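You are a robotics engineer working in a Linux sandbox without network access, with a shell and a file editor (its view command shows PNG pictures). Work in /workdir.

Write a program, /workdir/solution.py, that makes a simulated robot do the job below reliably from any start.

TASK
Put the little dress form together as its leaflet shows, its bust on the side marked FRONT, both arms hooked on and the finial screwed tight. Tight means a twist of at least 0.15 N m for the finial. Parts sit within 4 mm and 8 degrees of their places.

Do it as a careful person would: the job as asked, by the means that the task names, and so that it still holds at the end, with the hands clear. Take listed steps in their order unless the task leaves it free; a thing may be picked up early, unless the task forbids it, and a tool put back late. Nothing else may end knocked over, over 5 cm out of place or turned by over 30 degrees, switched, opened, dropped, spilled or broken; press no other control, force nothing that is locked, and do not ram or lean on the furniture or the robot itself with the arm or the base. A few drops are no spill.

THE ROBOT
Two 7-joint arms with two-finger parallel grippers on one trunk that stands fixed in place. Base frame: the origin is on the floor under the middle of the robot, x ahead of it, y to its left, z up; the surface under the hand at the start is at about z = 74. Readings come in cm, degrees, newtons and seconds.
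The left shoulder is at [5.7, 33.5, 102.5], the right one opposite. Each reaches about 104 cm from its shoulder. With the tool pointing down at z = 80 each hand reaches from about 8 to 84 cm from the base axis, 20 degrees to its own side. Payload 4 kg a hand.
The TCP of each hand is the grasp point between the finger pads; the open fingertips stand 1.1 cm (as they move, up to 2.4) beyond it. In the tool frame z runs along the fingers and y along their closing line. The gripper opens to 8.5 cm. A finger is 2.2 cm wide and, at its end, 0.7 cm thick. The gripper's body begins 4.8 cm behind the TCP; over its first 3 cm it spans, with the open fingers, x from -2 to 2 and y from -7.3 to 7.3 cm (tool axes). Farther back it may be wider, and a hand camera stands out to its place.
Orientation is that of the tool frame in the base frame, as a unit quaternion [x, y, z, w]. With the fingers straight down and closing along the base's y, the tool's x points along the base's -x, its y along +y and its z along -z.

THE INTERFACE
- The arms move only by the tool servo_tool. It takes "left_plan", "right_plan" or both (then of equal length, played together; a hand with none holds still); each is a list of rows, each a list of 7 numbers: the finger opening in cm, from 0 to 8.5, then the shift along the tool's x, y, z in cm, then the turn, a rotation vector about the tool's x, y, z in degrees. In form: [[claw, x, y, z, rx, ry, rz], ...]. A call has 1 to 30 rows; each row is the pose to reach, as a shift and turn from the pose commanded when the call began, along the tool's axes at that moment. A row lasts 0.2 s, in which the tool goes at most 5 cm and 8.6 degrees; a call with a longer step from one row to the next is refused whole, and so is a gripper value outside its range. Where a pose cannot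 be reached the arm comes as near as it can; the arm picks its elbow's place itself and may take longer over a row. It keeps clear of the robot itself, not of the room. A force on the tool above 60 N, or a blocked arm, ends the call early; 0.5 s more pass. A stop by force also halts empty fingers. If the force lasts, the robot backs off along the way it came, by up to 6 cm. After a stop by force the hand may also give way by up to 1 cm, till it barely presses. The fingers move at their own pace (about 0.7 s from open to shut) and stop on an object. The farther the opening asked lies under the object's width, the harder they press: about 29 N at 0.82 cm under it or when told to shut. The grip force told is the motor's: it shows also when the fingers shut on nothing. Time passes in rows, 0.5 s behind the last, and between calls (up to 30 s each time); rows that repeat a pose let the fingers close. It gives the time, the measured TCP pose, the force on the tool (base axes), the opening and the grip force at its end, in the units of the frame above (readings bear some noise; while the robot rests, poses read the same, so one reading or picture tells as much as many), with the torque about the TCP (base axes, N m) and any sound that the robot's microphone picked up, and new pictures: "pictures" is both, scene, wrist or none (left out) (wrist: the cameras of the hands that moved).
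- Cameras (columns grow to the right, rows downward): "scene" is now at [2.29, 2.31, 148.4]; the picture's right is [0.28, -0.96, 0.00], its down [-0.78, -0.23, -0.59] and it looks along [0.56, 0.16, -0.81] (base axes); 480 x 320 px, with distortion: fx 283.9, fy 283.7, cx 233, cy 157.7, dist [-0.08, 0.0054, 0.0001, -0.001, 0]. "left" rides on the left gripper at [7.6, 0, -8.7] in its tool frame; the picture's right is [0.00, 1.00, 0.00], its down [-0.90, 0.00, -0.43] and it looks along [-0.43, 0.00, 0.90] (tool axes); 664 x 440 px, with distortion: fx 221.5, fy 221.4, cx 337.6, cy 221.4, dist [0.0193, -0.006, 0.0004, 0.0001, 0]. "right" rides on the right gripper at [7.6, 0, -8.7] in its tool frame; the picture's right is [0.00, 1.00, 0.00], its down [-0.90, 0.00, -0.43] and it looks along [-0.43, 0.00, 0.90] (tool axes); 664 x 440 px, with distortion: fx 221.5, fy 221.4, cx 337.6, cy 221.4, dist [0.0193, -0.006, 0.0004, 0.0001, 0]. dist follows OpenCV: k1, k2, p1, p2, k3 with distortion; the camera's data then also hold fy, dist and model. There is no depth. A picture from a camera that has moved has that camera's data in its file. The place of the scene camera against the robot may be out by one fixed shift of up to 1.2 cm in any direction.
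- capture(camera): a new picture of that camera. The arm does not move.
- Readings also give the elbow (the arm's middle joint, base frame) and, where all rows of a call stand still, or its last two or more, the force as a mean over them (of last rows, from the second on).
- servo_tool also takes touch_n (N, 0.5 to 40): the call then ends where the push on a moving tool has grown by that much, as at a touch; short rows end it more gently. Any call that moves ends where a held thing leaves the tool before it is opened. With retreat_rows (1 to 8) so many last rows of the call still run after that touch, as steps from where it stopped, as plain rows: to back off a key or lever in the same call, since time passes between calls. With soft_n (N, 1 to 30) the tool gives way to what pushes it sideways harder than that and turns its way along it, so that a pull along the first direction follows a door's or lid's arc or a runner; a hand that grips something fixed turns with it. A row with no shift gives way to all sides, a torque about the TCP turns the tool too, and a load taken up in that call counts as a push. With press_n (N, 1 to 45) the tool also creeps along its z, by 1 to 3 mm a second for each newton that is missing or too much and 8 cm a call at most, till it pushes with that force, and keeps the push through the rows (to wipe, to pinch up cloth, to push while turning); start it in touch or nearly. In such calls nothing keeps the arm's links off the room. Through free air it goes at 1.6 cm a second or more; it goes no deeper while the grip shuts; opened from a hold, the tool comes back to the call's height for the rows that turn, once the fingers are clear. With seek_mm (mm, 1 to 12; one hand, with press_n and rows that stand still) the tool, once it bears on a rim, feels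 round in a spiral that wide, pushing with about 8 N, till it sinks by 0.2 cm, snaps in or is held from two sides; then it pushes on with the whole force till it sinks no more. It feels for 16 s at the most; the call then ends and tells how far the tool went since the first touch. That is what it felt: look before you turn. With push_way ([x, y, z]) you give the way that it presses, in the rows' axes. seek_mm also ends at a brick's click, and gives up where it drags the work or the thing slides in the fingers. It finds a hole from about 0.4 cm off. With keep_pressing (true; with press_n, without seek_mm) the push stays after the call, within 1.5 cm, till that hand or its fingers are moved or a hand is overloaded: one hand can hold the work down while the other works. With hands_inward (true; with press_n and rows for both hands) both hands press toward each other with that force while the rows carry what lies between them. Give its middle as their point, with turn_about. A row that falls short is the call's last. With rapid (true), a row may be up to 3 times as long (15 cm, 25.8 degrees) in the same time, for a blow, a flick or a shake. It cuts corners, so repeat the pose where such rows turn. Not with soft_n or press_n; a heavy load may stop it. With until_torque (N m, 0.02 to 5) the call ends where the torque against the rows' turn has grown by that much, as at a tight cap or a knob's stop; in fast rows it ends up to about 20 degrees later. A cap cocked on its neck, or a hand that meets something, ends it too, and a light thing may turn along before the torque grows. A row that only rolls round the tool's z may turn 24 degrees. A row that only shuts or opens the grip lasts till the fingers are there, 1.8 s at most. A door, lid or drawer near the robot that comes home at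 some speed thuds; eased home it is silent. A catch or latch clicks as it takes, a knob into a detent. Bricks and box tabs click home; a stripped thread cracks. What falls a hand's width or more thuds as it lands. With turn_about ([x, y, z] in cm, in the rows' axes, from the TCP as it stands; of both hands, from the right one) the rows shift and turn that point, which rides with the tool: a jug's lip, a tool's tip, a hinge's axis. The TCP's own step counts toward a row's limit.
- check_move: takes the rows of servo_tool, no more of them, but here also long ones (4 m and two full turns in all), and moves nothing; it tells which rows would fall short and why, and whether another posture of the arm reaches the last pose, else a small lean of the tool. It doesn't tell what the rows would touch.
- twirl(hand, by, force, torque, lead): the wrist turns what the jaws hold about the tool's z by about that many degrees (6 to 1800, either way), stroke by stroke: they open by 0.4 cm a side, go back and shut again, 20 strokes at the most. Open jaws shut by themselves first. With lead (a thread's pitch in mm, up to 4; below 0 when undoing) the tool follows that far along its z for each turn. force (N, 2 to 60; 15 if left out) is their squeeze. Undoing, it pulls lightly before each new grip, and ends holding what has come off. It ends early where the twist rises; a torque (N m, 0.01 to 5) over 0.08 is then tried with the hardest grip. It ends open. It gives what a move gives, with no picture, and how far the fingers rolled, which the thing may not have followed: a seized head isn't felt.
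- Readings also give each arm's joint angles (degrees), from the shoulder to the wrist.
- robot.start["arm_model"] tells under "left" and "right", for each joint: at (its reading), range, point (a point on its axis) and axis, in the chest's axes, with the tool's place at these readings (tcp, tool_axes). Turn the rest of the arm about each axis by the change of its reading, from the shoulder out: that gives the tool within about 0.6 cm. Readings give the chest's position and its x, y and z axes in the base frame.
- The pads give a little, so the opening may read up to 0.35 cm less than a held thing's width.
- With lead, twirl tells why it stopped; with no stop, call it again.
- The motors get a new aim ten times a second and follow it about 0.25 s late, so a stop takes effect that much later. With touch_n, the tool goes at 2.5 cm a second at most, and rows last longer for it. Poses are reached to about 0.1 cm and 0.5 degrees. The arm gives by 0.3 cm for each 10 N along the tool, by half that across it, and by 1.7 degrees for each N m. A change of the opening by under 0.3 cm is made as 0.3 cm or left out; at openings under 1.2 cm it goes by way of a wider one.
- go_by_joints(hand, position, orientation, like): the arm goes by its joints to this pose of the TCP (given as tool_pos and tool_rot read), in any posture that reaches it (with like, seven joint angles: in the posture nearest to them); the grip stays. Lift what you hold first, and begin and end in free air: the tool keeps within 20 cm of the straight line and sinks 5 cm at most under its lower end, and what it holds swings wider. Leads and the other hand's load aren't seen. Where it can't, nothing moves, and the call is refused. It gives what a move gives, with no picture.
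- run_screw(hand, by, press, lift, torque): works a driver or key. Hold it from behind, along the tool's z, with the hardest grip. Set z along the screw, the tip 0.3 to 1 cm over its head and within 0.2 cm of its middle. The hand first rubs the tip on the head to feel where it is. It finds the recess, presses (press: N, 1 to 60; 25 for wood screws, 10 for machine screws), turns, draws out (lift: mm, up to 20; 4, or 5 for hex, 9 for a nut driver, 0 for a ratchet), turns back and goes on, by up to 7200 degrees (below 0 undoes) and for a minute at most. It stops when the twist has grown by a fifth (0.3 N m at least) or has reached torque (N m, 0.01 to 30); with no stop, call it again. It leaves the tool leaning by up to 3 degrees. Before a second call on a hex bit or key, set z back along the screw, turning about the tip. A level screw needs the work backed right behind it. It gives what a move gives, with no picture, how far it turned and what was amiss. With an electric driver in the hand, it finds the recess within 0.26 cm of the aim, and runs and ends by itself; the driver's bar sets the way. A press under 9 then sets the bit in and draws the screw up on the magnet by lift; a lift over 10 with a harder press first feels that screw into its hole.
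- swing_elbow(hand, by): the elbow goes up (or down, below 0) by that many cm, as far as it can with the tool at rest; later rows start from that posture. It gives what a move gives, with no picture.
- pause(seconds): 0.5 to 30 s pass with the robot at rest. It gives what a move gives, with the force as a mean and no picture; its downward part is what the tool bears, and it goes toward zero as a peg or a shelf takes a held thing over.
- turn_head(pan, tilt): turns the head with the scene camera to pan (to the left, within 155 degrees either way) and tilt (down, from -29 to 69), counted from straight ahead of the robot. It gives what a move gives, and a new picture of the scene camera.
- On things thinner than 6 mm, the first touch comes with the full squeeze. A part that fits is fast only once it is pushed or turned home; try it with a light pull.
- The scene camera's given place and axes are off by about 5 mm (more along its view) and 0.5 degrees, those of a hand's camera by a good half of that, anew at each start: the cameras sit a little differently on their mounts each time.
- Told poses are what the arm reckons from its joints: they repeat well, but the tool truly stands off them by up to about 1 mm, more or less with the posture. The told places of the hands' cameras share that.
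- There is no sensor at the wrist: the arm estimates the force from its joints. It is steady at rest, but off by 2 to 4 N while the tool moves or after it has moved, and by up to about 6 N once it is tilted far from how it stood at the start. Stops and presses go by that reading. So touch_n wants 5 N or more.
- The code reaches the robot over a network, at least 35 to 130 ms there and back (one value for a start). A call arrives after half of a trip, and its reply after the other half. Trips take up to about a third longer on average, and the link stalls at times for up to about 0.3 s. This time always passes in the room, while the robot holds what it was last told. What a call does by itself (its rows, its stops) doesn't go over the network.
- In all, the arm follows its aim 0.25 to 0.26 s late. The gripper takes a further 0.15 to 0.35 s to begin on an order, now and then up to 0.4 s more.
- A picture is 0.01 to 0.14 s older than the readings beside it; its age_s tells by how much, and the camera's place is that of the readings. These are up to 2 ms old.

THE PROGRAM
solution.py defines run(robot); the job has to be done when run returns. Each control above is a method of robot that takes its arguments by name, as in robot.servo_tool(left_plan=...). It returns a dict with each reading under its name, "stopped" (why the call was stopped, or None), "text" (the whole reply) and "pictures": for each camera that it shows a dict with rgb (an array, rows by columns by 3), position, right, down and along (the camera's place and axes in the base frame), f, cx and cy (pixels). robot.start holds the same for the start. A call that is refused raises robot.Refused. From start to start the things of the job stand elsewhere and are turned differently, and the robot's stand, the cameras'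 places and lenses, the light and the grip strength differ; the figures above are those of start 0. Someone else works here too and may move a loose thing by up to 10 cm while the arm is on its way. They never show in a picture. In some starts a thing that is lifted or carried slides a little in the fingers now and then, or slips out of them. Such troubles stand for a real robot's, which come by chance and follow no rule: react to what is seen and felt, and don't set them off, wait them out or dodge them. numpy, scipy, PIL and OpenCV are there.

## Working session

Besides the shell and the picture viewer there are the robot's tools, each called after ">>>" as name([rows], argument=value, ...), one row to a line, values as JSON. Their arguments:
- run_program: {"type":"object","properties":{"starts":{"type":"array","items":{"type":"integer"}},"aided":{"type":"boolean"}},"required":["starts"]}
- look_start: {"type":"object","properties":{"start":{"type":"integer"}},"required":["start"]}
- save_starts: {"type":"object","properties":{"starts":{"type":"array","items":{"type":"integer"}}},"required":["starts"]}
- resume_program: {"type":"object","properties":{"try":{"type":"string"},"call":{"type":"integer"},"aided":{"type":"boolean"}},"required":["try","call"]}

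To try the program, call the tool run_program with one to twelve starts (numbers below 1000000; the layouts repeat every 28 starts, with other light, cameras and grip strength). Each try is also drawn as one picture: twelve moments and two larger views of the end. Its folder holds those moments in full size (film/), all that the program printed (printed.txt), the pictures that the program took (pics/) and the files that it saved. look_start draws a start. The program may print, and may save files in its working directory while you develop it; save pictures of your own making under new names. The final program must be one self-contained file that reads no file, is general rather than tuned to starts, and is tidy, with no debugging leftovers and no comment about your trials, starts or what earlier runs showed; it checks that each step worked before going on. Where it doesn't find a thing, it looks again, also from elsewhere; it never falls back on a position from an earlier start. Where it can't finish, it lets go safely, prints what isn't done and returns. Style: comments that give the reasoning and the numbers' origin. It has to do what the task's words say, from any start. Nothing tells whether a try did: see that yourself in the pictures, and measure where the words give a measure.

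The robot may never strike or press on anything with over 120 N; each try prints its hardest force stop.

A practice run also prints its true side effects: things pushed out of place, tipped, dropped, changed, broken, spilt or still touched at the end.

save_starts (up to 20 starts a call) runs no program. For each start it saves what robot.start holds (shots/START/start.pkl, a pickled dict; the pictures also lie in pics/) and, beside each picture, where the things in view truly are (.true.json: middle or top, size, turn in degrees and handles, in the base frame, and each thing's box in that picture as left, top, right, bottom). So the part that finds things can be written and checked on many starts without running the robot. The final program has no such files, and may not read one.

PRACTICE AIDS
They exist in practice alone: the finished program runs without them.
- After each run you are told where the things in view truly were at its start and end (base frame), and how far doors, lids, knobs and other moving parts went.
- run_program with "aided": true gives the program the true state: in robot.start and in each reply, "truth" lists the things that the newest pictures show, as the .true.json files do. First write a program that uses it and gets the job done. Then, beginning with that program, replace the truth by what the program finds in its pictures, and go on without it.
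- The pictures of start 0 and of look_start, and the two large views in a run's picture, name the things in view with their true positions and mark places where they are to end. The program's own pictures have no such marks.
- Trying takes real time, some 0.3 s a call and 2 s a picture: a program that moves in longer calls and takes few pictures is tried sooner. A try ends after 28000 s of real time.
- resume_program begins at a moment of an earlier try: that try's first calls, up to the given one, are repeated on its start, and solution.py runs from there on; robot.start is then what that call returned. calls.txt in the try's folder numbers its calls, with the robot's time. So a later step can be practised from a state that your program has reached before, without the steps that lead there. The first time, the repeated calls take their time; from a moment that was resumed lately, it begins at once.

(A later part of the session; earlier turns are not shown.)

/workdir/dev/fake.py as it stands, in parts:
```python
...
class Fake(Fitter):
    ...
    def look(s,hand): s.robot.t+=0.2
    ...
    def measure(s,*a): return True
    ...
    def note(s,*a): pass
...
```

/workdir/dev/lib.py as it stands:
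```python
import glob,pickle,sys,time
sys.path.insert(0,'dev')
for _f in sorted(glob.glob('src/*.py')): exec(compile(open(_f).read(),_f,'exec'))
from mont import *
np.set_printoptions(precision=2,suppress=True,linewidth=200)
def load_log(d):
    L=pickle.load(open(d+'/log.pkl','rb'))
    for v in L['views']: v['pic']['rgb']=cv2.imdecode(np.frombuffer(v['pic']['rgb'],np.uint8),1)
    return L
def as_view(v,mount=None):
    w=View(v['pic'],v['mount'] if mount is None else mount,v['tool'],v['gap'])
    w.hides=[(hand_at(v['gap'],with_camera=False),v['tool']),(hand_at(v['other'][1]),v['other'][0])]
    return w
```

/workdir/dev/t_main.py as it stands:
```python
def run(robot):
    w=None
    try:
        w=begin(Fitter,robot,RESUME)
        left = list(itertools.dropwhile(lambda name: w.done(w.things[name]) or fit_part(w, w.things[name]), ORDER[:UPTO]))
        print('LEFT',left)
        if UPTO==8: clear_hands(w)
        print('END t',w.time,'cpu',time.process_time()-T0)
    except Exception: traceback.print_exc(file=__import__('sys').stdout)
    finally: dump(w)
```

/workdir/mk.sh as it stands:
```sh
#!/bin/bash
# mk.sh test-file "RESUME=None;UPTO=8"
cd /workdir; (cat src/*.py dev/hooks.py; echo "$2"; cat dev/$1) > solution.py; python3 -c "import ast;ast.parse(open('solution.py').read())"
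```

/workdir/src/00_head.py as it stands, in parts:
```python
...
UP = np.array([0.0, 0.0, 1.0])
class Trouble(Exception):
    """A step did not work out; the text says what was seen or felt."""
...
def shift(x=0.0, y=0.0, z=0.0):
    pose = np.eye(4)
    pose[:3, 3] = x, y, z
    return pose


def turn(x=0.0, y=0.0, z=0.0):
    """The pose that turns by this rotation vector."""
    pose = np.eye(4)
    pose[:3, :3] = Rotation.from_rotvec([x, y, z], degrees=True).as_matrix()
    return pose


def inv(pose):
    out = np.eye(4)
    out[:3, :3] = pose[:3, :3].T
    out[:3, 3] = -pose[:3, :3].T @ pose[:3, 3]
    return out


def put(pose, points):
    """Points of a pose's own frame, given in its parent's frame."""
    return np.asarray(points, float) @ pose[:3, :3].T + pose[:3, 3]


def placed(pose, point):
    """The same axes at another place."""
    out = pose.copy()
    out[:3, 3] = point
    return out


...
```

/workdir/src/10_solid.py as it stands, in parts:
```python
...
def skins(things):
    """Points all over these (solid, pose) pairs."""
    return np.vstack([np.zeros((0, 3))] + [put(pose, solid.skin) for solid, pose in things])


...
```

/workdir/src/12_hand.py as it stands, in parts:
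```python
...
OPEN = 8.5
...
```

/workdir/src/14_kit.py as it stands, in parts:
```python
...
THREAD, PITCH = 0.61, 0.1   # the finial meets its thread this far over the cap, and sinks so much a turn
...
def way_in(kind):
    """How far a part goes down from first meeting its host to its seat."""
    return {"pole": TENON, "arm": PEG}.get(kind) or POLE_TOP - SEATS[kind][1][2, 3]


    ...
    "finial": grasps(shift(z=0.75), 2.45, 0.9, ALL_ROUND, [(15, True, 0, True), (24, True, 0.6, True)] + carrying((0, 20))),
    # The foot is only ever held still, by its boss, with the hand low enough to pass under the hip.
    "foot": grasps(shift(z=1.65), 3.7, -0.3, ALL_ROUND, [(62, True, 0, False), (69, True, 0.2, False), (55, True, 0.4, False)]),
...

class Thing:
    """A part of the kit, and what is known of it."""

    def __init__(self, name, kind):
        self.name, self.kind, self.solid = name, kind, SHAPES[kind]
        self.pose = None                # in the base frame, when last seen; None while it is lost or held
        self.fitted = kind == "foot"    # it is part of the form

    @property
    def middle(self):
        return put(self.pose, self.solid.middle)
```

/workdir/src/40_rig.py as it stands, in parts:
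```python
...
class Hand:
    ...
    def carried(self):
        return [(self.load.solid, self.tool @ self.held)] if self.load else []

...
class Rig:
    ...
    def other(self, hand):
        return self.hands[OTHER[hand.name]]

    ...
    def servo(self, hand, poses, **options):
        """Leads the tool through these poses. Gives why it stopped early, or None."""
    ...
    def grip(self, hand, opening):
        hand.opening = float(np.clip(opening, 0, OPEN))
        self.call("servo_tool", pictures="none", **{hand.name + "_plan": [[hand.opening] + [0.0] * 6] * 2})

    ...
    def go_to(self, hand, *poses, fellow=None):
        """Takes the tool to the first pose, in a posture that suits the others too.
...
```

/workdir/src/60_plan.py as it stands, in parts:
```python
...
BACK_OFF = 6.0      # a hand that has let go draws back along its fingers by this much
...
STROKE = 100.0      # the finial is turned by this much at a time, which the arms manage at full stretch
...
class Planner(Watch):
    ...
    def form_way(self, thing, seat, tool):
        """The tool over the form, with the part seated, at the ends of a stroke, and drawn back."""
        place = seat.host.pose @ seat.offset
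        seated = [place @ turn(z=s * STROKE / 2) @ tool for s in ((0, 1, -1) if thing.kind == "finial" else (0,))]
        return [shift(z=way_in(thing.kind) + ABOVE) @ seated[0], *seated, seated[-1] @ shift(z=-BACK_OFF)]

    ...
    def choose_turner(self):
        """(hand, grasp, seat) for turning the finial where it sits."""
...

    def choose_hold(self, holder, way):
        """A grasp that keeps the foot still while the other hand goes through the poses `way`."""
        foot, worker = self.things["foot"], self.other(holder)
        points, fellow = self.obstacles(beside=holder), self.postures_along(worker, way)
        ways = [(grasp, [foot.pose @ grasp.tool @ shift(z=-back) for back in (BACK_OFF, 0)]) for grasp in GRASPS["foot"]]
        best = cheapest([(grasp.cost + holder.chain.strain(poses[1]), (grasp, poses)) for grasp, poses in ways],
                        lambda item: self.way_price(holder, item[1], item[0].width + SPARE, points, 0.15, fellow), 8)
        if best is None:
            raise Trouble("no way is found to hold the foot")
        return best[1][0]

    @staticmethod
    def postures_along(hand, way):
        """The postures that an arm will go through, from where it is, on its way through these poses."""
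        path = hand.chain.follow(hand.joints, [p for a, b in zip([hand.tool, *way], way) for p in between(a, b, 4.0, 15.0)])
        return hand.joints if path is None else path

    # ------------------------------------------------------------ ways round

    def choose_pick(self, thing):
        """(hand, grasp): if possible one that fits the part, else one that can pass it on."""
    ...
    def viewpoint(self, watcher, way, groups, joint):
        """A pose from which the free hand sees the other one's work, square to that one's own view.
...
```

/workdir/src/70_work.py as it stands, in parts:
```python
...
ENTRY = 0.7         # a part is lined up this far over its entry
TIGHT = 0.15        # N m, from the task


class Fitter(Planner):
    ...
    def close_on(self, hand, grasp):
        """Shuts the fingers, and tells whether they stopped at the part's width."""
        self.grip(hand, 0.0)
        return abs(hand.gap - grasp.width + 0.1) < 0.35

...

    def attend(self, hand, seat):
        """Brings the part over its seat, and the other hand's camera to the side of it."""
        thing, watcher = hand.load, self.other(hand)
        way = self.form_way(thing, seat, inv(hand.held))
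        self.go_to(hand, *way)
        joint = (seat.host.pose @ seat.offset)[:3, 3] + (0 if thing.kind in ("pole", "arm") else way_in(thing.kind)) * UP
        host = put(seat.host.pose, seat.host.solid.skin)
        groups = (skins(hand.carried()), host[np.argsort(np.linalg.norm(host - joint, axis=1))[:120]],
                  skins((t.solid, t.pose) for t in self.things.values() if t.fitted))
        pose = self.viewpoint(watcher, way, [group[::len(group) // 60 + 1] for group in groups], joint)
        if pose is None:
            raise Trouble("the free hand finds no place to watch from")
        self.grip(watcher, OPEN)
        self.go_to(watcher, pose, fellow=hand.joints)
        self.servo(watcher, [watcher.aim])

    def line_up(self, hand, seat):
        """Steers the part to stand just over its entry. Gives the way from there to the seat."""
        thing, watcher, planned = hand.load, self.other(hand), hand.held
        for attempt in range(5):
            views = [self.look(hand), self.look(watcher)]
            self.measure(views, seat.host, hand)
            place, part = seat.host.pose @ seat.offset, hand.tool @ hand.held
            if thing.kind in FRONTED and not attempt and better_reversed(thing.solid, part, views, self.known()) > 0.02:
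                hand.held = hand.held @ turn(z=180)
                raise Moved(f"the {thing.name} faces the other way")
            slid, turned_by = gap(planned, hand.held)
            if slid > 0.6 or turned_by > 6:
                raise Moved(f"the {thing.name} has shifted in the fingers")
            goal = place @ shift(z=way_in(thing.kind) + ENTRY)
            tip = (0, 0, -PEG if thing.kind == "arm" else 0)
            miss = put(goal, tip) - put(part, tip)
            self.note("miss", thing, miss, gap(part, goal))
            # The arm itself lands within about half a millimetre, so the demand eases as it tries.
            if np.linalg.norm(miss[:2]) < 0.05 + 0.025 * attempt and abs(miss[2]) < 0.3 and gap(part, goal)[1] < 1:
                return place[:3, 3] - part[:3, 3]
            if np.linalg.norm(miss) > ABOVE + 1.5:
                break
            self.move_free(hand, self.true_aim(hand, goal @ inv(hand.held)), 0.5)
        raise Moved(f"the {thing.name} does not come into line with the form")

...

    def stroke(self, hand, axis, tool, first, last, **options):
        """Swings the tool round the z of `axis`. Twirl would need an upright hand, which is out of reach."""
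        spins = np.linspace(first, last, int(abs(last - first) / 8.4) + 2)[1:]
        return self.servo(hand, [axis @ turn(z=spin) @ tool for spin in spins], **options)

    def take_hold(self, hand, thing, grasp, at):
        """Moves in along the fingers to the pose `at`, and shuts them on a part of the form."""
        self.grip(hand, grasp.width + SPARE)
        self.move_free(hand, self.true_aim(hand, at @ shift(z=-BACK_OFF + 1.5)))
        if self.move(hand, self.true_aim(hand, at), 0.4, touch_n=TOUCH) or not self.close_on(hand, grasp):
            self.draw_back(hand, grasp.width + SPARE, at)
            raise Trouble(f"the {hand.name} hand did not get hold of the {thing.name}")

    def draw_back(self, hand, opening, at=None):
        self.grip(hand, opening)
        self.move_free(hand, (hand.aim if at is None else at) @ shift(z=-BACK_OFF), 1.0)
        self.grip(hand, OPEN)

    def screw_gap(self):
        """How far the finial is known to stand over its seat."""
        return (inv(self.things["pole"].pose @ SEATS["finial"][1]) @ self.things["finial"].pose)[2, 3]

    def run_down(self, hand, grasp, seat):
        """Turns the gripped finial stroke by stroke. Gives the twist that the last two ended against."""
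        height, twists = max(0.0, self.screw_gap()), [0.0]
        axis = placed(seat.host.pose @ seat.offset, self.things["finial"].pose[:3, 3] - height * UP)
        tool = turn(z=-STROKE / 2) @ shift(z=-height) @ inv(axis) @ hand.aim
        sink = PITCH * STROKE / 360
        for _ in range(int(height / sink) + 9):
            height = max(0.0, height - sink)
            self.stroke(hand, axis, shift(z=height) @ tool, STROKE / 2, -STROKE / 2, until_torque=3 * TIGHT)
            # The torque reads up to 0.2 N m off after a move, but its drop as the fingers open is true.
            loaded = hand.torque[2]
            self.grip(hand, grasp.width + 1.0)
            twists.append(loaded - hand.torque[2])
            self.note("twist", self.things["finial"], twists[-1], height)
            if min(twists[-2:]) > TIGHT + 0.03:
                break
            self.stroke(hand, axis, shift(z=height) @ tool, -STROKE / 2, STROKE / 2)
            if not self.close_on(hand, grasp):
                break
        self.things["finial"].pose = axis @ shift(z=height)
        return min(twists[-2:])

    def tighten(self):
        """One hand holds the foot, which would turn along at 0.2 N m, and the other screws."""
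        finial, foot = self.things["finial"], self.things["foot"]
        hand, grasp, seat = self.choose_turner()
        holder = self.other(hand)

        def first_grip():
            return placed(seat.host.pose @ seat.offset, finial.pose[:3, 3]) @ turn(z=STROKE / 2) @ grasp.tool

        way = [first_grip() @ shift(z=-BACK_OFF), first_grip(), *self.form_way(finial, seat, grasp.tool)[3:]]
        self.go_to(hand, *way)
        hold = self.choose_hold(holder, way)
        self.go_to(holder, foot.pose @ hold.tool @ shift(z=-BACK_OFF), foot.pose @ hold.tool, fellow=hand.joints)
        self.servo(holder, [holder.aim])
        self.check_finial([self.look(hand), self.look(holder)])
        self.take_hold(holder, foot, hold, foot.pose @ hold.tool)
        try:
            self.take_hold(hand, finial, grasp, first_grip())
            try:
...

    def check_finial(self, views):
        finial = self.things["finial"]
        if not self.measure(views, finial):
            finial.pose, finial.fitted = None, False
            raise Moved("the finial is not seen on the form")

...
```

```bash
cd /workdir && cut -c1-220 runs/023_start16/printed.txt | tail -60; cat dev/fake.py; cat dev/ed.py
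```

```text
[361 t=0 cpu=2] go_to right <[ 67.9  -3.3 106.6] head 78 tilt 24 cam up>
[363 t=811 cpu=3] go_to left <[59.   9.5 99.1] head -45 tilt 50 cam down>
  [368|v1] form foot: sup 0.80/617 ch [ 0.02  0.02 -0.01  0.   -0.    0.03] [68.49 -0.05 75.31] tilt 0.3 yaw 177.6 | err [-0.01 -0.05  0.01] true yaw -90.0 tilt 0
  [368|v1] host finial: sup 0.85/72 ch [ 0.02  0.02 -0.04 -0.01  0.01 -0.01] [68.52 -0.04 99.21] tilt 0.0 yaw 28.1 | err [ 0.02 -0.04  0.01] true yaw 179.0 tilt 0
     truth {'bust': ([68.3, 0.0, 92.2], -93.0, 0), 'finial': ([68.5, 0.0, 99.2], 79.0, 0)}
0 h 0.53 gap 2.43 [0.28 0.28 0.27 0.27] [0.26 0.26 0.26 0.26] drop 0.02 F [ 0.1 -0.1  6.4]
1 h 0.50 gap 2.49 [0.17] [0.17] drop 0.0 F [-0.3 -0.7  7. ]
2 h 0.48 gap 2.43 [0.1] [0.06] drop 0.04 F [-0.3 -0.5  8.6]
3 h 0.45 gap 2.49 [0.27] [0.24] drop 0.03 F [-0.1 -0.4  6.8]
     truth {'bust': ([68.3, 0.0, 92.2], -93.0, 0), 'finial': ([68.5, 0.0, 99.1], 40.0, 0)}
4 h 0.42 gap 2.49 [0.12 0.12 0.13 0.12] [0.11 0.12 0.12 0.11] drop 0.01 F [-0.3 -0.2  6.1]
5 h 0.39 gap 2.43 [0.37] [0.34] drop 0.03 F [-0.3 -0.3  6.7]
6 h 0.37 gap 2.49 [0.21] [0.19] drop 0.02 F [-0.2 -0.2  6.6]
7 h 0.34 gap 2.43 [0.1] [0.08] drop 0.02 F [0.1 0.  6.7]
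     truth {'bust': ([68.3, 0.0, 92.2], -93.0, 0), 'finial': ([68.5, 0.0, 99.0], 1.0, 0)}
8 h 0.31 gap 2.49 [0.33 0.33 0.32 0.33] [0.32 0.33 0.33 0.32] drop 0.0 F [ 0.  -0.3  6.6]
9 h 0.28 gap 2.43 [0.18] [0.17] drop 0.01 F [-0.2  0.   6.4]
10 h 0.25 gap 2.49 [0.17] [0.15] drop 0.02 F [ 0.  -0.4  6.5]
11 h 0.23 gap 2.49 [0.11] [0.09] drop 0.02 F [-0.1  0.   6.7]
     truth {'bust': ([68.3, 0.0, 92.2], -93.0, 0), 'finial': ([68.5, 0.0, 98.9], -36.0, 0)}
12 h 0.20 gap 2.43 [0.27 0.27 0.26 0.26] [0.24 0.25 0.25 0.25] drop 0.02 F [ 0.  -0.1  6.7]
13 h 0.17 gap 2.49 [0.24] [0.23] drop 0.01 F [-0.3 -0.1  7. ]
14 h 0.14 gap 2.43 [0.12] [0.09] drop 0.03 F [0.1 0.  6.2]
15 h 0.12 gap 2.49 [0.29] [0.28] drop 0.01 F [-0.1 -0.3  6.9]
     truth {'bust': ([68.3, 0.0, 92.2], -93.0, 0), 'finial': ([68.5, 0.0, 98.7], -75.0, 0)}
16 h 0.09 gap 2.43 [0.25 0.17 0.17 0.18] [0.16 0.16 0.15 0.16] drop 0.04 F [ 0.1 -0.4  6.4]
     truth {'bust': ([68.3, 0.0, 92.2], -93.0, 0), 'finial': ([68.5, 0.0, 98.7], -174.0, 0)}
17 h 0.06 gap 2.49 [0.08 0.09 0.09 0.09] [0.06 0.06 0.06 0.06] drop 0.03 F [0.  0.  6.4]
     truth {'bust': ([68.3, 0.0, 92.2], -93.0, 0), 'finial': ([68.5, 0.0, 98.7], 87.0, 0)}
18 h 0.03 gap 2.49 [0.21 0.21 0.21 0.21] [0.2  0.2  0.21 0.2 ] drop 0.01 F [-0.2  0.1  6.6]
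     truth {'bust': ([68.3, 0.0, 92.2], -93.0, 0), 'finial': ([68.5, 0.0, 98.7], -13.0, 0)}
19 h 0.00 gap 2.43 [0.51 0.51 0.5  0.51] [0.48 0.49 0.49 0.49] drop 0.02 F [-0.1  0.2  6.4]
     truth {'bust': ([68.3, 0.0, 92.2], -93.0, 0), 'finial': ([68.5, 0.0, 98.6], -113.0, 0)}
20 h 0.00 gap 2.49 [0.26 0.25 0.25 0.25] [0.23 0.21 0.22 0.23] drop 0.03 F [0.  0.1 6.4]
     truth {'bust': ([68.3, 0.0, 92.2], -93.0, 0), 'finial': ([68.5, 0.0, 98.6], -166.0, 0)}
21 h 0.00 gap 2.43 [0.5  0.47 0.46 0.44] [0.24 0.25 0.24 0.24] drop 0.22 F [ 0.5 -1.   4.5]
     truth {'bust': ([68.3, 0.0, 92.2], -93.0, 0), 'finial': ([68.5, 0.0, 98.6], -168.0, 0)}
22 h 0.00 gap 2.39 [0.49 0.46 0.44 0.43] [0.43 0.43 0.42 0.42] drop 0.03 F [-0.1 -0.5  2.6]
     truth {'bust': ([68.3, 0.0, 92.2], -94.0, 0), 'finial': ([68.5, 0.0, 98.6], -169.0, 0)}
23 h 0.00 gap 2.39 [0.34 0.31 0.3  0.28] [0.13 0.14 0.13 0.13] drop 0.18 F [ 0.2 -0.6  3.7]
     truth {'bust': ([68.3, 0.0, 92.2], -94.0, 0), 'finial': ([68.5, 0.0, 98.6], -170.0, 0)}
24 h 0.00 gap 2.39 [0.2  0.19 0.17 0.16] [0.12 0.12 0.11 0.11] drop 0.07 F [-1.4 -0.4  1.3]
     truth {'bust': ([68.3, 0.0, 92.2], -94.0, 0), 'finial': ([68.5, 0.0, 98.6], -171.0, 0)}
25 h 0.00 gap 2.39 [0.5  0.5  0.49 0.48] [0.45 0.45 0.45 0.46] drop 0.04 F [1.2 0.2 3.9]
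  [579|v17] form foot: sup 0.75/618 ch [ 0.01 -0.01 -0.    0.    0.   -1.2 ] [68.49 -0.03 75.31] tilt 0.3 yaw 176.4 | err [-0.01 -0.03  0.01] true yaw -91.0 tilt 0
  [579|v17] host finial: sup 0.82/68 ch [ 0.03 -0.   -0.04  0.    0.01  0.02] [68.54 -0.01 98.61] tilt 0.0 yaw 41.9 | err [ 0.04 -0.01  0.01] true yaw -170.0 tilt 0
gap -0.03715450468702386
== end state 579
# planner test without the simulator: python3 dev/fake.py seed0 seed1 [move] ; layout = seed % 28
import os; os.environ['OMP_NUM_THREADS']=os.environ['OPENBLAS_NUM_THREADS']='1'
exec(open('dev/lib.py').read()); exec(open('dev/hooks.py').read())
import json,io,contextlib
cv2.setNumThreads(1)
if not os.path.exists('dev/room.pkl'):
    L=pickle.load(open('runs/020_start16/log.pkl','rb')); pickle.dump(L['states'][32]['room'],open('dev/room.pkl','wb'))
ROOM=pickle.load(open('dev/room.pkl','rb'))
class FakeRobot:
    class Refused(Exception): pass
    def __init__(s,start):
        s.start=start; s.ch={h:Chain(start,h) for h in HANDS}; s.q={h:np.array(start[h+'_joint angles'],float) for h in HANDS}
        s.aim={h:s.ch[h].forward(s.q[h])[0][0] for h in HANDS}; s.gap={h:8.5 for h in HANDS}; s.stop={h:0 for h in HANDS}; s.t=0; s.watch=None
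    def reply(s):
        r=dict(stopped=None,time_s=s.t,text='')
        for h in HANDS:
            p=s.ch[h].forward(s.q[h])[0][0]
            r.update({h+'_tool_pos':p[:3,3],h+'_tool_rot':Rotation.from_matrix(p[:3,:3]).as_quat(),h+'_joint angles':s.q[h].copy(),h+'_grip_width':s.gap[h],h+'_wrist_force':[0,0,0],h+'_wrist_torque':[0,0,0],h+'_grasp_force':0})
        return r
    def servo_tool(s,pictures=None,**k):
        for h in HANDS:
            rows=k.get(h+'_plan')
            if not rows: continue
            base=s.aim[h]; prev=np.zeros(6); path=[]
            assert len(rows)<=30
            for row in rows:
                d,a=gap(from_six(prev),from_six(row[1:])); prev=row[1:]
                if d>5 or a>8.6: raise s.Refused(f'long row {d:.1f} {a:.1f}')
                s.aim[h]=base@from_six(row[1:]); s.gap[h]=max(row[0],s.stop[h])
                q=s.ch[h].solve(s.aim[h],s.q[h],10)[0][0]; s.q[h]=q.clip(s.ch[h].low,s.ch[h].high); path.append(s.q[h])
            if s.gap[h]>s.stop[h]+0.1: s.stop[h]=0
            s.t+=0.2*len(rows)+0.8
        return s.reply()
    def go_by_joints(s,hand,position,orientation,like):
        s.t+=1+np.abs(s.q[hand]-like).max()/15; s.q[hand]=np.array(like); s.aim[hand]=s.ch[hand].forward(like)[0][0]
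        return s.reply()
better_reversed=lambda *a:-1
def layout(n,rng,move):
    T={}
    for f in glob.glob(f'shots/{n%28}/pics/*.true.json'):
        t=json.load(open(f))
        for x in (t if isinstance(t,list) else t['things']):
            if x['name'] in TRUE: T[(TRUE[x['name']],*x['centre'])]=x
    P={}; arms=0
    for (kind,*c),x in T.items():
        name=kind
        if kind=='arm': arms+=1; name=f'arm {arms}'
        if kind in RESTS:
            rest=resting(kind,RESTS[kind][rng.integers(len(RESTS[kind]))]); rest=turn(z=x['yaw']+90-heading(rest[:3,2]))@rest
            P[name]=shift(c[0],c[1],74)@rest
            if kind=='pole' and x['tilt']<94: P[name]=shift(*c)@turn(z=x['yaw']+90)@turn(y=x['tilt'])@shift(z=-POLE_TOP/2)
        else: P[name]=shift(c[0],c[1],74)@turn(z=x['yaw']-90)@resting(kind,STANDING)
    return P
def back_of(s,n):
    f=f'dev/back_{n}.npy'
    if not os.path.exists(f):
        vs=[_view_of(s,h,s.robot.start['pictures'][h.name]) for h in s.hands.values()]; adjust([],vs,(12,8,5,3),mounts=[h.mount for h in s.hands.values()])
        np.save(f,Room(Hull(vs,74.0)).back)
    return np.load(f)
class Fake(Fitter):
    def __init__(s,n,move):
        s.rng=np.random.default_rng(n); s.moving=move; s.n=n
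        Fitter.__init__(s,FakeRobot(pickle.load(open(f'shots/{n%28}/start.pkl','rb'))))
        for name,p in layout(n,s.rng,move).items(): s.things[name].pose=p
        d=s.things['foot'].pose[:3,3]-(68.5,0,74); s.room=Room.__new__(Room); s.room.__dict__.update(ROOM)
        s.room.clutter=ROOM['clutter']+d; s.room.back=back_of(s,n%28); s.room.left+=d[1]; s.hidden={}; s.moved=set()
        for h in s.hands.values(): s.park(h)
    def look(s,hand): s.robot.t+=0.2
    def recheck(s,view,thing):
        if thing.name not in s.moved and s.rng.random()<s.moving:
            for _ in range(200):
                a=s.rng.uniform(0,360); m=thing.middle; p=shift(*put(turn(z=a),(s.rng.uniform(4,10),0,0)))@shift(*m)@turn(z=s.rng.uniform(-20,20))@shift(*-m)@thing.pose
                sk=put(p,thing.solid.skin)
                if cKDTree(s.obstacles(thing)).query(sk)[0].min()>1 and s.room.distance(sk)[1].min()>1 and sk[:,0].min()>30: break
            s.moved.add(thing.name); s.hidden[thing.name]=p; thing.pose=None; raise Moved(f'(moved {thing.name} to {put(p,thing.solid.middle)})')
        s.moved.add(thing.name)
    def find_lost(s):
        if SWEEP:
            for hand in s.hands.values():
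                if not hand.load: s.sweep(hand,STATIONS)
        for n in list(s.hidden): s.things[n].pose=s.hidden.pop(n)
    def check_grasp(s,*a): return True
    def measure(s,*a): return True
    def close_on(s,hand,grasp): s.robot.stop[hand.name]=grasp.width-0.1; return Fitter.close_on(s,hand,grasp)
    def press_home(s,hand,way): s.move_free(hand,shift(*way)@hand.aim); return 0
    def start_thread(s,hand,way): Fitter.start_thread(s,hand,way); return 0
    def run_down(s,hand,grasp,seat):
        s.things['finial'].pose=shift(z=-THREAD+0.01)@s.things['finial'].pose; s.move_free(hand,shift(z=-THREAD+0.01)@hand.aim); Fitter.run_down(s,hand,grasp,seat); return 0.3
    def note(s,*a): pass
    def travel(s,hand,joints,alone=False):
        S=state_of(s)
        try: Fitter.travel(s,hand,joints,alone)
        except Trouble:
            if not hasattr(s,'dumped'): s.dumped=1; pickle.dump((s.robot.start,state_of(s),hand.name,joints),open(f'/tmp/way_{s.n}.pkl','wb'))
            raise
    def advance(s,thing):
        S=state_of(s)
        try: Fitter.advance(s,thing)
        except Moved: raise
        except Trouble:
            if not hasattr(s,'dumped2'): s.dumped2=1; pickle.dump((s.robot.start,S,thing.name),open(f'/tmp/adv_{s.n}.pkl','wb'))
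            raise
SWEEP=True; PATIENCE=6
def trial(n,move):
    out=io.StringIO(); t=time.process_time(); NCALL[0]=0; LOG['states'].clear()
    with contextlib.redirect_stdout(out):
        try:
            w=Fake(n,move); left=list(itertools.dropwhile(lambda name: fit_part(w,w.things[name]),ORDER)); clear_hands(w)
        except Exception: traceback.print_exc(file=out); left='CRASH'
    s=out.getvalue(); open(f'/tmp/fake_{n}.txt','w').write(s)
    tr=[l for l in s.splitlines() if not l.startswith(('[','==',' '))]
    print(n,'LEFT' if left else 'ok',left[:1] if left else '',f'cpu {time.process_time()-t:.0f} t {w.robot.t:.0f} put {s.count("put_down")} ho {s.count("hand_over")}',*dict.fromkeys(tr),flush=True)
    return w
if __name__=='__main__' and len(sys.argv)>1:
    for n in eval(sys.argv[1]): trial(n,float(sys.argv[2]))
def sub(p,a,b):
    p='/workdir/'+p; s=open(p).read(); assert s.count(a)>=1,(p,a); open(p,'w').write(s.replace(a,b))
```

```bash
cd /workdir && cp -r src /tmp/src_bak1 && python3 - <<'EOF'
exec(open('dev/ed.py').read())
import re
p='src/70_work.py'
s=open(p).read()
a=s.index("    def run_down(self"); b=s.index("    def check_finial")
s=s[:a]+'''    def run_down(self, hand, grasp, seat):
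        """Turns the gripped finial stroke by stroke. Gives the greatest twist that one ended against."""
        height, twists = max(0.0, self.screw_gap()), [0.0]
        axis = placed(seat.host.pose @ seat.offset, self.things["finial"].pose[:3, 3] - height * UP)
        tool = turn(z=-STROKE / 2) @ shift(z=-height) @ inv(axis) @ hand.aim
        # A stroke ends slowly: a fast arm swings past its aim, and coming back it takes the twist off.
        spins = np.r_[np.linspace(STROKE / 2, 4 - STROKE / 2, 13), np.linspace(3.2, 0, 5) - STROKE / 2]
        sink = PITCH * STROKE / 360
        for _ in range(int(height / sink) + 12):
            height = max(0.0, height - sink)
            self.servo(hand, [axis @ turn(z=spin) @ shift(z=height - PRESS) @ tool for spin in (spins[0], *spins)])
            # The torque reads up to 0.3 N m off after a move, but its drop as the fingers open is true.
            loaded = hand.torque[2]
            self.grip(hand, grasp.width + 1.0)
            twists.append(loaded - hand.torque[2])
            self.note("twist", self.things["finial"], twists[-1], height)
            if twists[-1] > TIGHT + 0.05 or sorted(twists)[-2] > TIGHT + 0.02:     # that drop scatters by 0.02
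                break
            self.stroke(hand, axis, shift(z=height) @ tool, -STROKE / 2, STROKE / 2)
            if not self.close_on(hand, grasp):
                break
        self.things["finial"].pose = axis @ shift(z=height)
        return max(twists)

    def tighten(self):
        """Screws the finial down, and checks both its twist and that it has come onto the cap."""
        finial = self.things["finial"]
        hand, grasp, seat = self.choose_turner()

        def first_grip():
            return placed(seat.host.pose @ seat.offset, finial.pose[:3, 3]) @ turn(z=STROKE / 2) @ grasp.tool

        way = [first_grip() @ shift(z=-BACK_OFF), first_grip(), *self.form_way(finial, seat, grasp.tool)[3:]]
        self.go_to(hand, *way)
        self.watch(hand, way, finial.pose[:3, 3], put(finial.pose, finial.solid.skin))
        self.check_finial()
        self.take_hold(hand, finial, grasp, first_grip())
        try:
            twist = self.run_down(hand, grasp, seat)
        finally:
            self.draw_back(hand, grasp.width + 1.2)
        self.check_finial()
        self.tight = twist > TIGHT + 0.02 and self.screw_gap() < 0.15
        if not self.tight:
            raise Trouble(f"the finial stands {self.screw_gap():.2f} cm over the cap and takes {twist:.2f} N m")

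'''+s[b:]
s=s.replace('''    def check_finial(self, views):
        finial = self.things["finial"]
        if not self.measure(views, finial):''','''    def check_finial(self):
        finial = self.things["finial"]
        if not self.measure([self.look(hand) for hand in self.hands.values()], finial):''')
a=s.index("    def attend(self"); b=s.index("    def line_up")
s=s[:a]+'''    def watch(self, worker, way, joint, *groups):
        """Brings the free hand's camera to where it sees the form, and these groups of points at a joint."""
        watcher = self.other(worker)
        groups = (*groups, skins((t.solid, t.pose) for t in self.things.values() if t.fitted))
        pose = self.viewpoint(watcher, way, [group[::len(group) // 60 + 1] for group in groups], joint)
        if pose is None:
            raise Trouble("the free hand finds no place to watch from")
        self.grip(watcher, OPEN)
        self.go_to(watcher, pose, fellow=worker.joints)
        self.servo(watcher, [watcher.aim])

    def attend(self, hand, seat):
        """Brings the part over its seat, and the other hand's camera to the side of it."""
        thing = hand.load
        way = self.form_way(thing, seat, inv(hand.held))
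        self.go_to(hand, *way)
        joint = (seat.host.pose @ seat.offset)[:3, 3] + (0 if thing.kind in ("pole", "arm") else way_in(thing.kind)) * UP
        host = put(seat.host.pose, seat.host.solid.skin)
        self.watch(hand, way, joint, skins(hand.carried()), host[np.argsort(np.linalg.norm(host - joint, axis=1))[:120]])

'''+s[b:]
s=s.replace('''TIGHT = 0.15        # N m, from the task
''','''TIGHT = 0.15        # N m, from the task
PRESS = 0.65        # aiming this much too low presses with some 6.5 N, so that the foot does not turn along
''')
s=s.replace('''    def stroke(self, hand, axis, tool, first, last, **options):''','''    def stroke(self, hand, axis, tool, first, last):''').replace('''for spin in spins], **options)''','''for spin in spins])''').replace("        return self.servo(hand, [axis @ turn(z=spin) @ tool for","        self.servo(hand, [axis @ turn(z=spin) @ tool for")
open(p,'w').write(s)
p='src/60_plan.py'
s=open(p).read()
a=s.index("    def choose_hold"); b=s.index("    @staticmethod\n    def postures_along")
s=s[:a]+s[b:]
open(p,'w').write(s)
p='src/14_kit.py'
s=open(p).read()
a=s.index("    # The foot is only ever held still"); b=s.index("}\n\n\nclass Thing")
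s=s[:a]+s[b:]
open(p,'w').write(s)
EOF
./mk.sh t_main.py "RESUME=('022_start16',361);UPTO=8"; grep -n "def stroke" -A5 src/70_work.py; grep -n "in hand\|Trouble" runs/022_start18/printed.txt | cut -c1-200 | head -40
```

```text
188:    def stroke(self, hand, axis, tool, first, last):
189-        """Swings the tool round the z of `axis`. Twirl would need an upright hand, which is out of reach."""
190-        spins = np.linspace(first, last, int(abs(last - first) / 8.4) + 2)[1:]
191-        self.servo(hand, [axis @ turn(z=spin) @ tool for spin in spins])
192-
193-    def take_hold(self, hand, thing, grasp, at):
25:  [41|v11] in hand pole: sup 0.59/306 ch [ 0.01 -0.    0.02  0.   -0.5  -0.34] [74.46 24.73 81.12] tilt 94.7 yaw 158.0 | err [-0.04  0.03  0.12] true yaw 66.0 tilt 95
26:  [41|v11] in hand pole: sup 0.47/295 ch [-0.34  0.02  0.09 -0.35 -4.35 -0.27] [74.58 24.7  81.46] tilt 90.9 yaw 162.8 | err [ 0.08 -0.    0.46] true yaw 66.0 tilt 95
38:  [63|v14] in hand pole: sup 0.91/181 ch [ 0.03 -0.    0.07  0.23 -0.02  0.04] [43.94 27.78 81.06] tilt 94.3 yaw 57.9 | err [ 0.04 -0.12  0.26] true yaw -30.0 tilt 95
44:  [71|v16] in hand pole: sup 0.70/252 ch [ 0.15 -0.   -0.05 -0.21  0.2   0.02] [63.64 -5.02 90.68] tilt 0.3 yaw 0.1 | err [-0.06 -0.02  0.08] true yaw 90.0 tilt 1
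45:  [71|v16] in hand pole: sup 0.69/252 ch [ 0.26 -0.   -0.05 -0.2   0.91 -0.01] [63.75 -5.02 90.67] tilt 0.9 yaw 0.0 | err [ 0.05 -0.02  0.07] true yaw 90.0 tilt 1
50:  [74|v18] in hand pole: sup 0.67/276 ch [ 0.09  0.   -0.03  0.06  0.12 -0.  ] [63.62 -5.02 88.97] tilt 0.1 yaw 0.1 | err [ 0.02 -0.02  0.07] true yaw 90.0 tilt 0
51:  [74|v18] in hand pole: sup 0.66/276 ch [ 0.11  0.   -0.03  0.06  0.26 -0.  ] [63.64 -5.02 88.97] tilt 0.1 yaw 0.1 | err [ 0.04 -0.02  0.07] true yaw 90.0 tilt 0
56:  [77|v20] in hand pole: sup 0.69/276 ch [ 0.02 -0.   -0.01 -0.09 -0.03  0.01] [63.52 -5.06 88.96] tilt 0.1 yaw -0.4 | err [0.02 0.04 0.06] true yaw 90.0 tilt 0
57:  [77|v20] in hand pole: sup 0.69/275 ch [ 0.02 -0.   -0.01 -0.09 -0.01  0.01] [63.52 -5.06 88.96] tilt 0.1 yaw -0.4 | err [0.02 0.04 0.06] true yaw 90.0 tilt 0
70:  [103|v24] in hand hip: sup 0.68/164 ch [ 0.03 -0.01 -0.02  0.14 -0.11  0.04] [77.01  1.25 82.99] tilt 0.3 yaw -5.1 | err [ 0.01 -0.05  0.09] true yaw -95.0 tilt 0
71:  [103|v24] in hand hip: sup 0.65/164 ch [ 0.03 -0.02 -0.04  0.13  0.26  0.06] [77.02  1.24 82.97] tilt 0.6 yaw -5.0 | err [ 0.02 -0.06  0.07] true yaw -95.0 tilt 0
77:  [111|v26] in hand hip: sup 0.28/245 ch [-0.33  0.04 -0.23  0.34  4.06 -0.07] [ 63.48  -5.29 102.6 ] tilt 4.0 yaw 0.2 | err [-0.02  0.11 -0.5 ] true yaw -90.0 tilt 2
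78:  [111|v26] in hand hip: sup 0.30/245 ch [-0.39  0.04 -0.28  0.32  5.39 -0.07] [ 63.48  -5.35 102.55] tilt 5.4 yaw 0.2 | err [-0.02  0.05 -0.55] true yaw -90.0 tilt 2
81:Trouble: the hip is not seen as it should sit in the hand.
87:  [117|v28] in hand hip: sup 0.26/245 ch [-0.32  0.05 -0.2   0.21  3.47 -0.07] [ 63.47  -5.29 102.63] tilt 3.4 yaw 0.2 | err [-0.03  0.11 -0.47] true yaw -90.0 tilt 2
88:  [117|v28] in hand hip: sup 0.28/244 ch [-0.38  0.04 -0.28  0.21  5.42 -0.06] [ 63.48  -5.34 102.54] tilt 5.4 yaw 0.2 | err [-0.02  0.06 -0.56] true yaw -90.0 tilt 2
91:Trouble: the hip is not seen as it should sit in the hand.
97:  [123|v30] in hand hip: sup 0.27/244 ch [-0.31  0.05 -0.19  0.42  3.28 -0.09] [ 63.47  -5.28 102.64] tilt 3.3 yaw 0.2 | err [-0.03  0.12 -0.46] true yaw -90.0 tilt 2
98:  [123|v30] in hand hip: sup 0.27/245 ch [-0.42  0.03 -0.28  0.23  5.69 -0.06] [ 63.49  -5.37 102.54] tilt 5.6 yaw 0.2 | err [-0.01  0.03 -0.56] true yaw -90.0 tilt 2
101:Trouble: the hip is not seen as it should sit in the hand.
107:  [129|v32] in hand hip: sup 0.26/244 ch [-0.32  0.05 -0.15  0.19  2.63 -0.08] [ 63.47  -5.29 102.68] tilt 2.6 yaw 0.2 | err [-0.03  0.11 -0.42] true yaw -90.0 tilt 2
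108:  [129|v32] in hand hip: sup 0.27/244 ch [-0.38  0.04 -0.28  0.29  5.48 -0.07] [ 63.48  -5.34 102.54] tilt 5.4 yaw 0.2 | err [-0.02  0.06 -0.56] true yaw -90.0 tilt 2
113:  [132|v34] in hand hip: sup 0.58/247 ch [-0.08 -0.07  0.3   0.34 -1.73  0.05] [ 63.65  -5.1  101.24] tilt 1.6 yaw 0.8 | err [0.05 0.   0.04] true yaw -90.0 tilt 2
114:  [132|v34] in hand hip: sup 0.50/247 ch [-0.23 -0.08  0.34  0.2  -1.39  0.1 ] [ 63.66  -5.24 101.28] tilt 1.2 yaw 0.9 | err [ 0.06 -0.14  0.08] true yaw -90.0 tilt 2
119:  [135|v36] in hand hip: sup 0.61/248 ch [ 0.   -0.    0.06 -0.05 -0.85 -0.05] [ 63.54  -5.04 101.07] tilt 0.9 yaw -0.1 | err [ 0.04 -0.04  0.07] true yaw -90.0 tilt 1
120:  [135|v36] in hand hip: sup 0.60/249 ch [-0.03 -0.01  0.08 -0.22 -0.84 -0.04] [ 63.54  -5.08 101.09] tilt 0.9 yaw -0.0 | err [ 0.04 -0.08  0.09] true yaw -90.0 tilt 1
133:  [159|v40] in hand waist: sup 0.79/118 ch [-0.14 -0.   -0.1  -0.19  2.66  0.16] [49.8  11.15 80.24] tilt 2.6 yaw 11.4 | err [ 0.1  -0.15 -0.06] true yaw 101.0 tilt 0
139:  [168|v42] in hand waist: sup 0.65/164 ch [ 0.06 -0.01  0.03 -0.03 -1.16  0.06] [ 63.56  -4.9  101.87] tilt 1.1 yaw 1.0 | err [ 0.06  0.   -0.03] true yaw 91.0 tilt 3
140:  [168|v42] in hand waist: sup 0.36/199 ch [ 0.01  0.08 -0.34  0.22 -7.97 -0.1 ] [ 63.45  -4.88 101.46] tilt 7.9 yaw 0.8 | err [-0.05  0.02 -0.44] true yaw 91.0 tilt 3
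145:  [171|v44] in hand waist: sup 0.75/163 ch [ 0.    0.01  0.05  0.48 -1.05 -0.  ] [ 63.52  -5.14 100.06] tilt 1.4 yaw 0.5 | err [ 0.02 -0.04  0.06] true yaw 90.0 tilt 1
150:  [174|v46] in hand waist: sup 0.81/172 ch [-0.01  0.    0.    0.02  0.03 -0.02] [ 63.59  -5.05 100.03] tilt 0.3 yaw 0.1 | err [-0.01 -0.05  0.13] true yaw 90.0 tilt 0
161:  [195|v50] in hand bust: sup 0.80/219 ch [-0.08  0.03  0.01  0.25 -0.54  0.02] [ 72.56 -19.81  83.01] tilt 0.3 yaw -8.7 | err [ 0.06 -0.01  0.01] true yaw 81.0 tilt 0
167:  [205|v52] in hand bust: sup 0.72/436 ch [-0.3  -0.03 -0.06 -0.3  -2.4  -0.24] [ 63.34  -5.18 104.48] tilt 2.3 yaw -179.3 | err [ 0.04 -0.08 -0.02] true yaw -89.0 tilt 3
172:  [208|v54] in hand bust: sup 0.71/451 ch [-0.03 -0.03  0.02  0.3  -0.15 -0.1 ] [ 63.34  -5.03 102.73] tilt 0.4 yaw -179.7 | err [ 0.04 -0.03  0.03] true yaw -90.0 tilt 1
185:  [232|v58] in hand arm 1: sup 0.94/168 ch [ 0.03 -0.01 -0.06  0.09 -0.43  0.1 ] [ 50.55 -14.93  79.78] tilt 88.2 yaw -119.2 | err [ 0.05 -0.03  0.08] true yaw -104.0 tilt 88
190:  [240|v60] in hand arm 1: sup 0.94/224 ch [-0.02 -0.01 -0.   -0.01 -0.22 -0.18] [48.2  -1.32 83.68] tilt 61.4 yaw -89.1 | err [ 0.   -0.02 -0.02] true yaw -33.0 tilt 61
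191:  [249|v62] in hand arm 1: sup 0.89/189 ch [ 0.02  0.01  0.02 -0.2   0.01 -0.86] [48.21 -1.33 83.7 ] tilt 61.2 yaw -90.4 | err [ 0.01 -0.03 -0.  ] true yaw -33.0 tilt 61
198:  [263|v64] in hand arm 1: sup 0.85/161 ch [ 0.07  0.01 -0.   -0.27  0.09 -0.05] [63.57 -9.99 93.45] tilt 0.6 yaw -179.7 | err [ 0.07 -0.09  0.05] true yaw -90.0 tilt 0
203:  [266|v66] in hand arm 1: sup 0.87/143 ch [ 0.04  0.    0.01 -0.07  0.12 -0.02] [63.58 -9.92 91.7 ] tilt 0.3 yaw -179.6 | err [-0.02 -0.12 -0.  ] true yaw -90.0 tilt 0
215:  [286|v70] in hand arm 2: sup 0.94/171 ch [ 0.   -0.01  0.05 -0.09  0.32  0.05] [ 58.73 -22.64  79.8 ] tilt 88.0 yaw -127.3 | err [ 0.03 -0.04  0.2 ] true yaw -110.0 tilt 88
```

>>> resume_program(try="022_start16", call=361, aided=true)

```text
start 16: the program ran to its end; ended at 1102 s after 111 calls; force stops 0; side effects: none; picture: runs/024_start16/film.png
truly, at the start (base frame, cm): square pole middle [71.1, 9.2, 75.3], turned -77.0 degrees; hip section middle [52.2, 3.7, 76.3], turned 148.0 degrees; waist section middle [64.2, 24.7, 75.3], turned -125.0 degrees; bust section middle [79.4, -18.7, 78.0], turned 66.0 degrees; padded arm middle [52.2, -4.8, 74.7], turned -84.0 degrees; padded arm middle [55.6, -21.8, 74.7], turned -97.0 degrees; neck cap middle [56.6, 13.3, 74.5], turned 175.0 degrees; finial middle [63.0, -30.3, 75.4], turned -161.0 degrees; dress form foot middle [68.5, 0.0, 75.3], turned -90.0 degrees; broken gear middle [64.5, -40.5, 74.6], turned -90.0 degrees; pole holder middle [74.5, 25.0, 75.1], turned -90.0 degrees
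truly, at the end (base frame, cm): square pole middle [68.5, 0.0, 86.4], turned -2.0 degrees; hip section middle [68.5, 0.0, 83.3], turned -94.0 degrees; waist section middle [68.5, -0.1, 86.9], turned 87.0 degrees; bust section middle [68.3, 0.0, 92.2], turned -93.0 degrees; padded arm middle [68.3, -4.7, 89.5], turned -93.0 degrees; padded arm middle [68.8, 4.6, 89.5], turned 87.0 degrees; neck cap middle [68.5, 0.0, 96.7], turned 172.0 degrees; finial middle [68.5, 0.0, 98.6], turned -167.0 degrees; broken gear middle [64.5, -40.5, 74.6], turned -90.0 degrees
== state 361: finial
[361 t=0 cpu=0] tighten
[361 t=0 cpu=1] go_to right <[ 67.9  -3.3 106.6] head 78 tilt 24 cam up>
[364 t=811 cpu=1] go_to left <[59.   9.5 99.1] head -45 tilt 50 cam down>
  [369|v1] form foot: sup 0.80/618 ch [-0.03  0.05 -0.02  0.   -0.    0.05] [68.54 -0.08 75.29] tilt 0.3 yaw 177.7 | err [ 0.04 -0.08 -0.01] true yaw -90.0 tilt 0
  [369|v1] host finial: sup 0.81/72 ch [ 0.01  0.02 -0.01 -0.01  0.   -0.01] [68.56 -0.08 99.21] tilt 0.0 yaw 28.1 | err [ 0.06 -0.08  0.01] true yaw 179.0 tilt 0
  [375] twist finial: 0.0 0.56
  [379] twist finial: 0.01 0.53
  [383] twist finial: 0.04 0.5
  [387] twist finial: 0.01 0.47
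  [391] twist finial: 0.02 0.45
  [395] twist finial: 0.02 0.42
  [399] twist finial: 0.01 0.39
  [403] twist finial: 0.03 0.36
  [407] twist finial: 0.03 0.33
  [411] twist finial: 0.03 0.31
  [415] twist finial: 0.02 0.28
  [419] twist finial: 0.04 0.25
  [423] twist finial: 0.01 0.22
  [427] twist finial: 0.02 0.2
  [431] twist finial: 0.02 0.17
  [435] twist finial: 0.03 0.14
  [439] twist finial: 0.05 0.11
  [443] twist finial: 0.06 0.08
  [447] twist finial: 0.01 0.06
  [451] twist finial: 0.01 0.03
  [455] twist finial: 0.03 0.0
  [459] twist finial: 0.13 0.0
  [463] twist finial: 0.22 0.0
  [468|v3] form foot: sup 0.76/628 ch [-0.   -0.01 -0.   -0.    0.   -0.82] [68.54 -0.07 75.29] tilt 0.3 yaw 176.8 | err [ 0.04 -0.07 -0.01] true yaw -91.0 tilt 0
  [468|v3] host finial: sup 0.82/70 ch [ 0.01  0.02  0.   -0.    0.01  0.01] [68.56 -0.04 98.63] tilt 0.0 yaw 42.3 | err [ 0.06 -0.04  0.03] true yaw -167.0 tilt 0
LEFT []
[468 t=1090 cpu=3] park left
[470 t=1097 cpu=3] park right
END t 1101.5 cpu 3.046249822
== end state 472
```

```bash
cd /workdir && cat dev/lib.py dev/see.py && python3 dev/see.py 022_start18 25,26 && sed -n 70,82p runs/022_start18/printed.txt | cut -c1-200
```

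```text
import glob,pickle,sys,time
sys.path.insert(0,'dev')
for _f in sorted(glob.glob('src/*.py')): exec(compile(open(_f).read(),_f,'exec'))
from mont import *
np.set_printoptions(precision=2,suppress=True,linewidth=200)
def load_log(d):
    L=pickle.load(open(d+'/log.pkl','rb'))
    for v in L['views']: v['pic']['rgb']=cv2.imdecode(np.frombuffer(v['pic']['rgb'],np.uint8),1)
    return L
def as_view(v,mount=None):
    w=View(v['pic'],v['mount'] if mount is None else mount,v['tool'],v['gap'])
    w.hides=[(hand_at(v['gap'],with_camera=False),v['tool']),(hand_at(v['other'][1]),v['other'][0])]
    return w
"""see.py RUN view-ids... : pictures with the outlines of what the program believed just after"""
exec(open('dev/lib.py').read())
d=glob.glob('runs/'+sys.argv[1]+'*')[0]; L=load_log(d); ims=[]
zoom=[a for a in sys.argv[2:] if a.startswith('z')]; raw='raw' in sys.argv
for a in sys.argv[2:]:
    if not a.isdigit(): continue
    i=int(a); v=L['views'][i]; w=as_view(v)
    S={n:(SHAPES[n.split()[0]],p) for n,p in v['known'].items() if p is not None}
    for k,p in v['loads']: S['load']=(SHAPES[k],p)
    for f in L['fits']:
        if f['view'] in (i,i+1) and f['what'] in('load','host','recheck','in hand') and (f['view']==i or f['what']!='recheck'): S['load' if f['what'] in('load','in hand') else f['name']]=(SHAPES[f['kind']],f['pose'])
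    draws=[]
    for n,(s,p) in S.items():
        o=outline(w,s,p,[x for m,x in S.items() if m!=n],spacing=4)
        if len(o) and not raw:
            px=w.project(put(p,o[:,:3]))[0]; m,c=find_edges(w,px,o[:,3:5],o[:,5],3); draws.append((px,px+m[:,None]*o[:,3:5],c))
    crop=tuple(map(int,zoom[0][1:].split(','))) if zoom else (0,0,664,440)
    im=overlay(w.rgb,draws,crop=crop,size=(900,620) if len(sys.argv)<8 else (664,440))
    if v['tool'][2,0]>0: im=im[::-1,::-1]
    ims.append(label(im,f"{i} {v['hand']} call {v['call']}"))
montage(ims,2 if len(ims)<5 else 3,'pics/see.png')Traceback (most recent call last):
  File "/workdir/dev/see.py", line 21, in <module>
    montage(ims,2 if len(ims)<5 else 3,'pics/see.png')
    ~~~~~~~^^^^^^^^^^^^^^^^^^^^^^^^^^^^^^^^^^^^^^^^^^^
  File "/workdir/dev/mont.py", line 3, in montage
    h=max(i.shape[0] for i in ims); w=max(i.shape[1] for i in ims)
ValueError: max() iterable argument is empty
```

```bash
cd /workdir && python3 dev/see.py 022_start18 25 26 z130,40,530,320 && sed -n 70,82p runs/022_start18/printed.txt | cut -c1-200
```

```text
  [103|v24] in hand hip: sup 0.68/164 ch [ 0.03 -0.01 -0.02  0.14 -0.11  0.04] [77.01  1.25 82.99] tilt 0.3 yaw -5.1 | err [ 0.01 -0.05  0.09] true yaw -95.0 tilt 0
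  [103|v24] in hand hip: sup 0.65/164 ch [ 0.03 -0.02 -0.04  0.13  0.26  0.06] [77.02  1.24 82.97] tilt 0.6 yaw -5.0 | err [ 0.02 -0.06  0.07] true yaw -95.0 tilt 0
== state 103: hip
[103 t=240 cpu=121] insert right Seat(pole 180)
[103 t=240 cpu=121] go_to right <[ 63.5  -5.8 103.1] head 90 tilt 44 cam down>
[106 t=246 cpu=122] go_to left <[50.  -4.9 99.5] head 0 tilt 50 cam down>
  [111|v26] form foot: sup 0.86/478 ch [-0.02  0.07 -0.01  0.01  0.01 -0.36] [63.55 -5.04 75.38] tilt 0.1 yaw -179.9 | err [ 0.05 -0.04  0.08] true yaw -90.0 tilt 0
  [111|v26] in hand hip: sup 0.28/245 ch [-0.33  0.04 -0.23  0.34  4.06 -0.07] [ 63.48  -5.29 102.6 ] tilt 4.0 yaw 0.2 | err [-0.02  0.11 -0.5 ] true yaw -90.0 tilt 2
  [111|v26] in hand hip: sup 0.30/245 ch [-0.39  0.04 -0.28  0.32  5.39 -0.07] [ 63.48  -5.35 102.55] tilt 5.4 yaw 0.2 | err [-0.02  0.05 -0.55] true yaw -90.0 tilt 2
  [111|v26] host pole: sup 0.76/282 ch [-0.   -0.01 -0.    0.05  0.04  0.25] [63.53 -5.04 86.43] tilt 0.0 yaw -179.8 | err [ 0.03 -0.04  0.03] true yaw 90.0 tilt 0
  [111|v26] load hip: sup 0.28/244 ch [-0.32  0.04 -0.21  0.32  3.58 -0.07] [ 63.48  -5.28 102.62] tilt 3.6 yaw 0.2 | err [-0.02  0.12 -0.48] true yaw -90.0 tilt 2
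Trouble: the hip is not seen as it should sit in the hand.
== state 111: hip
```

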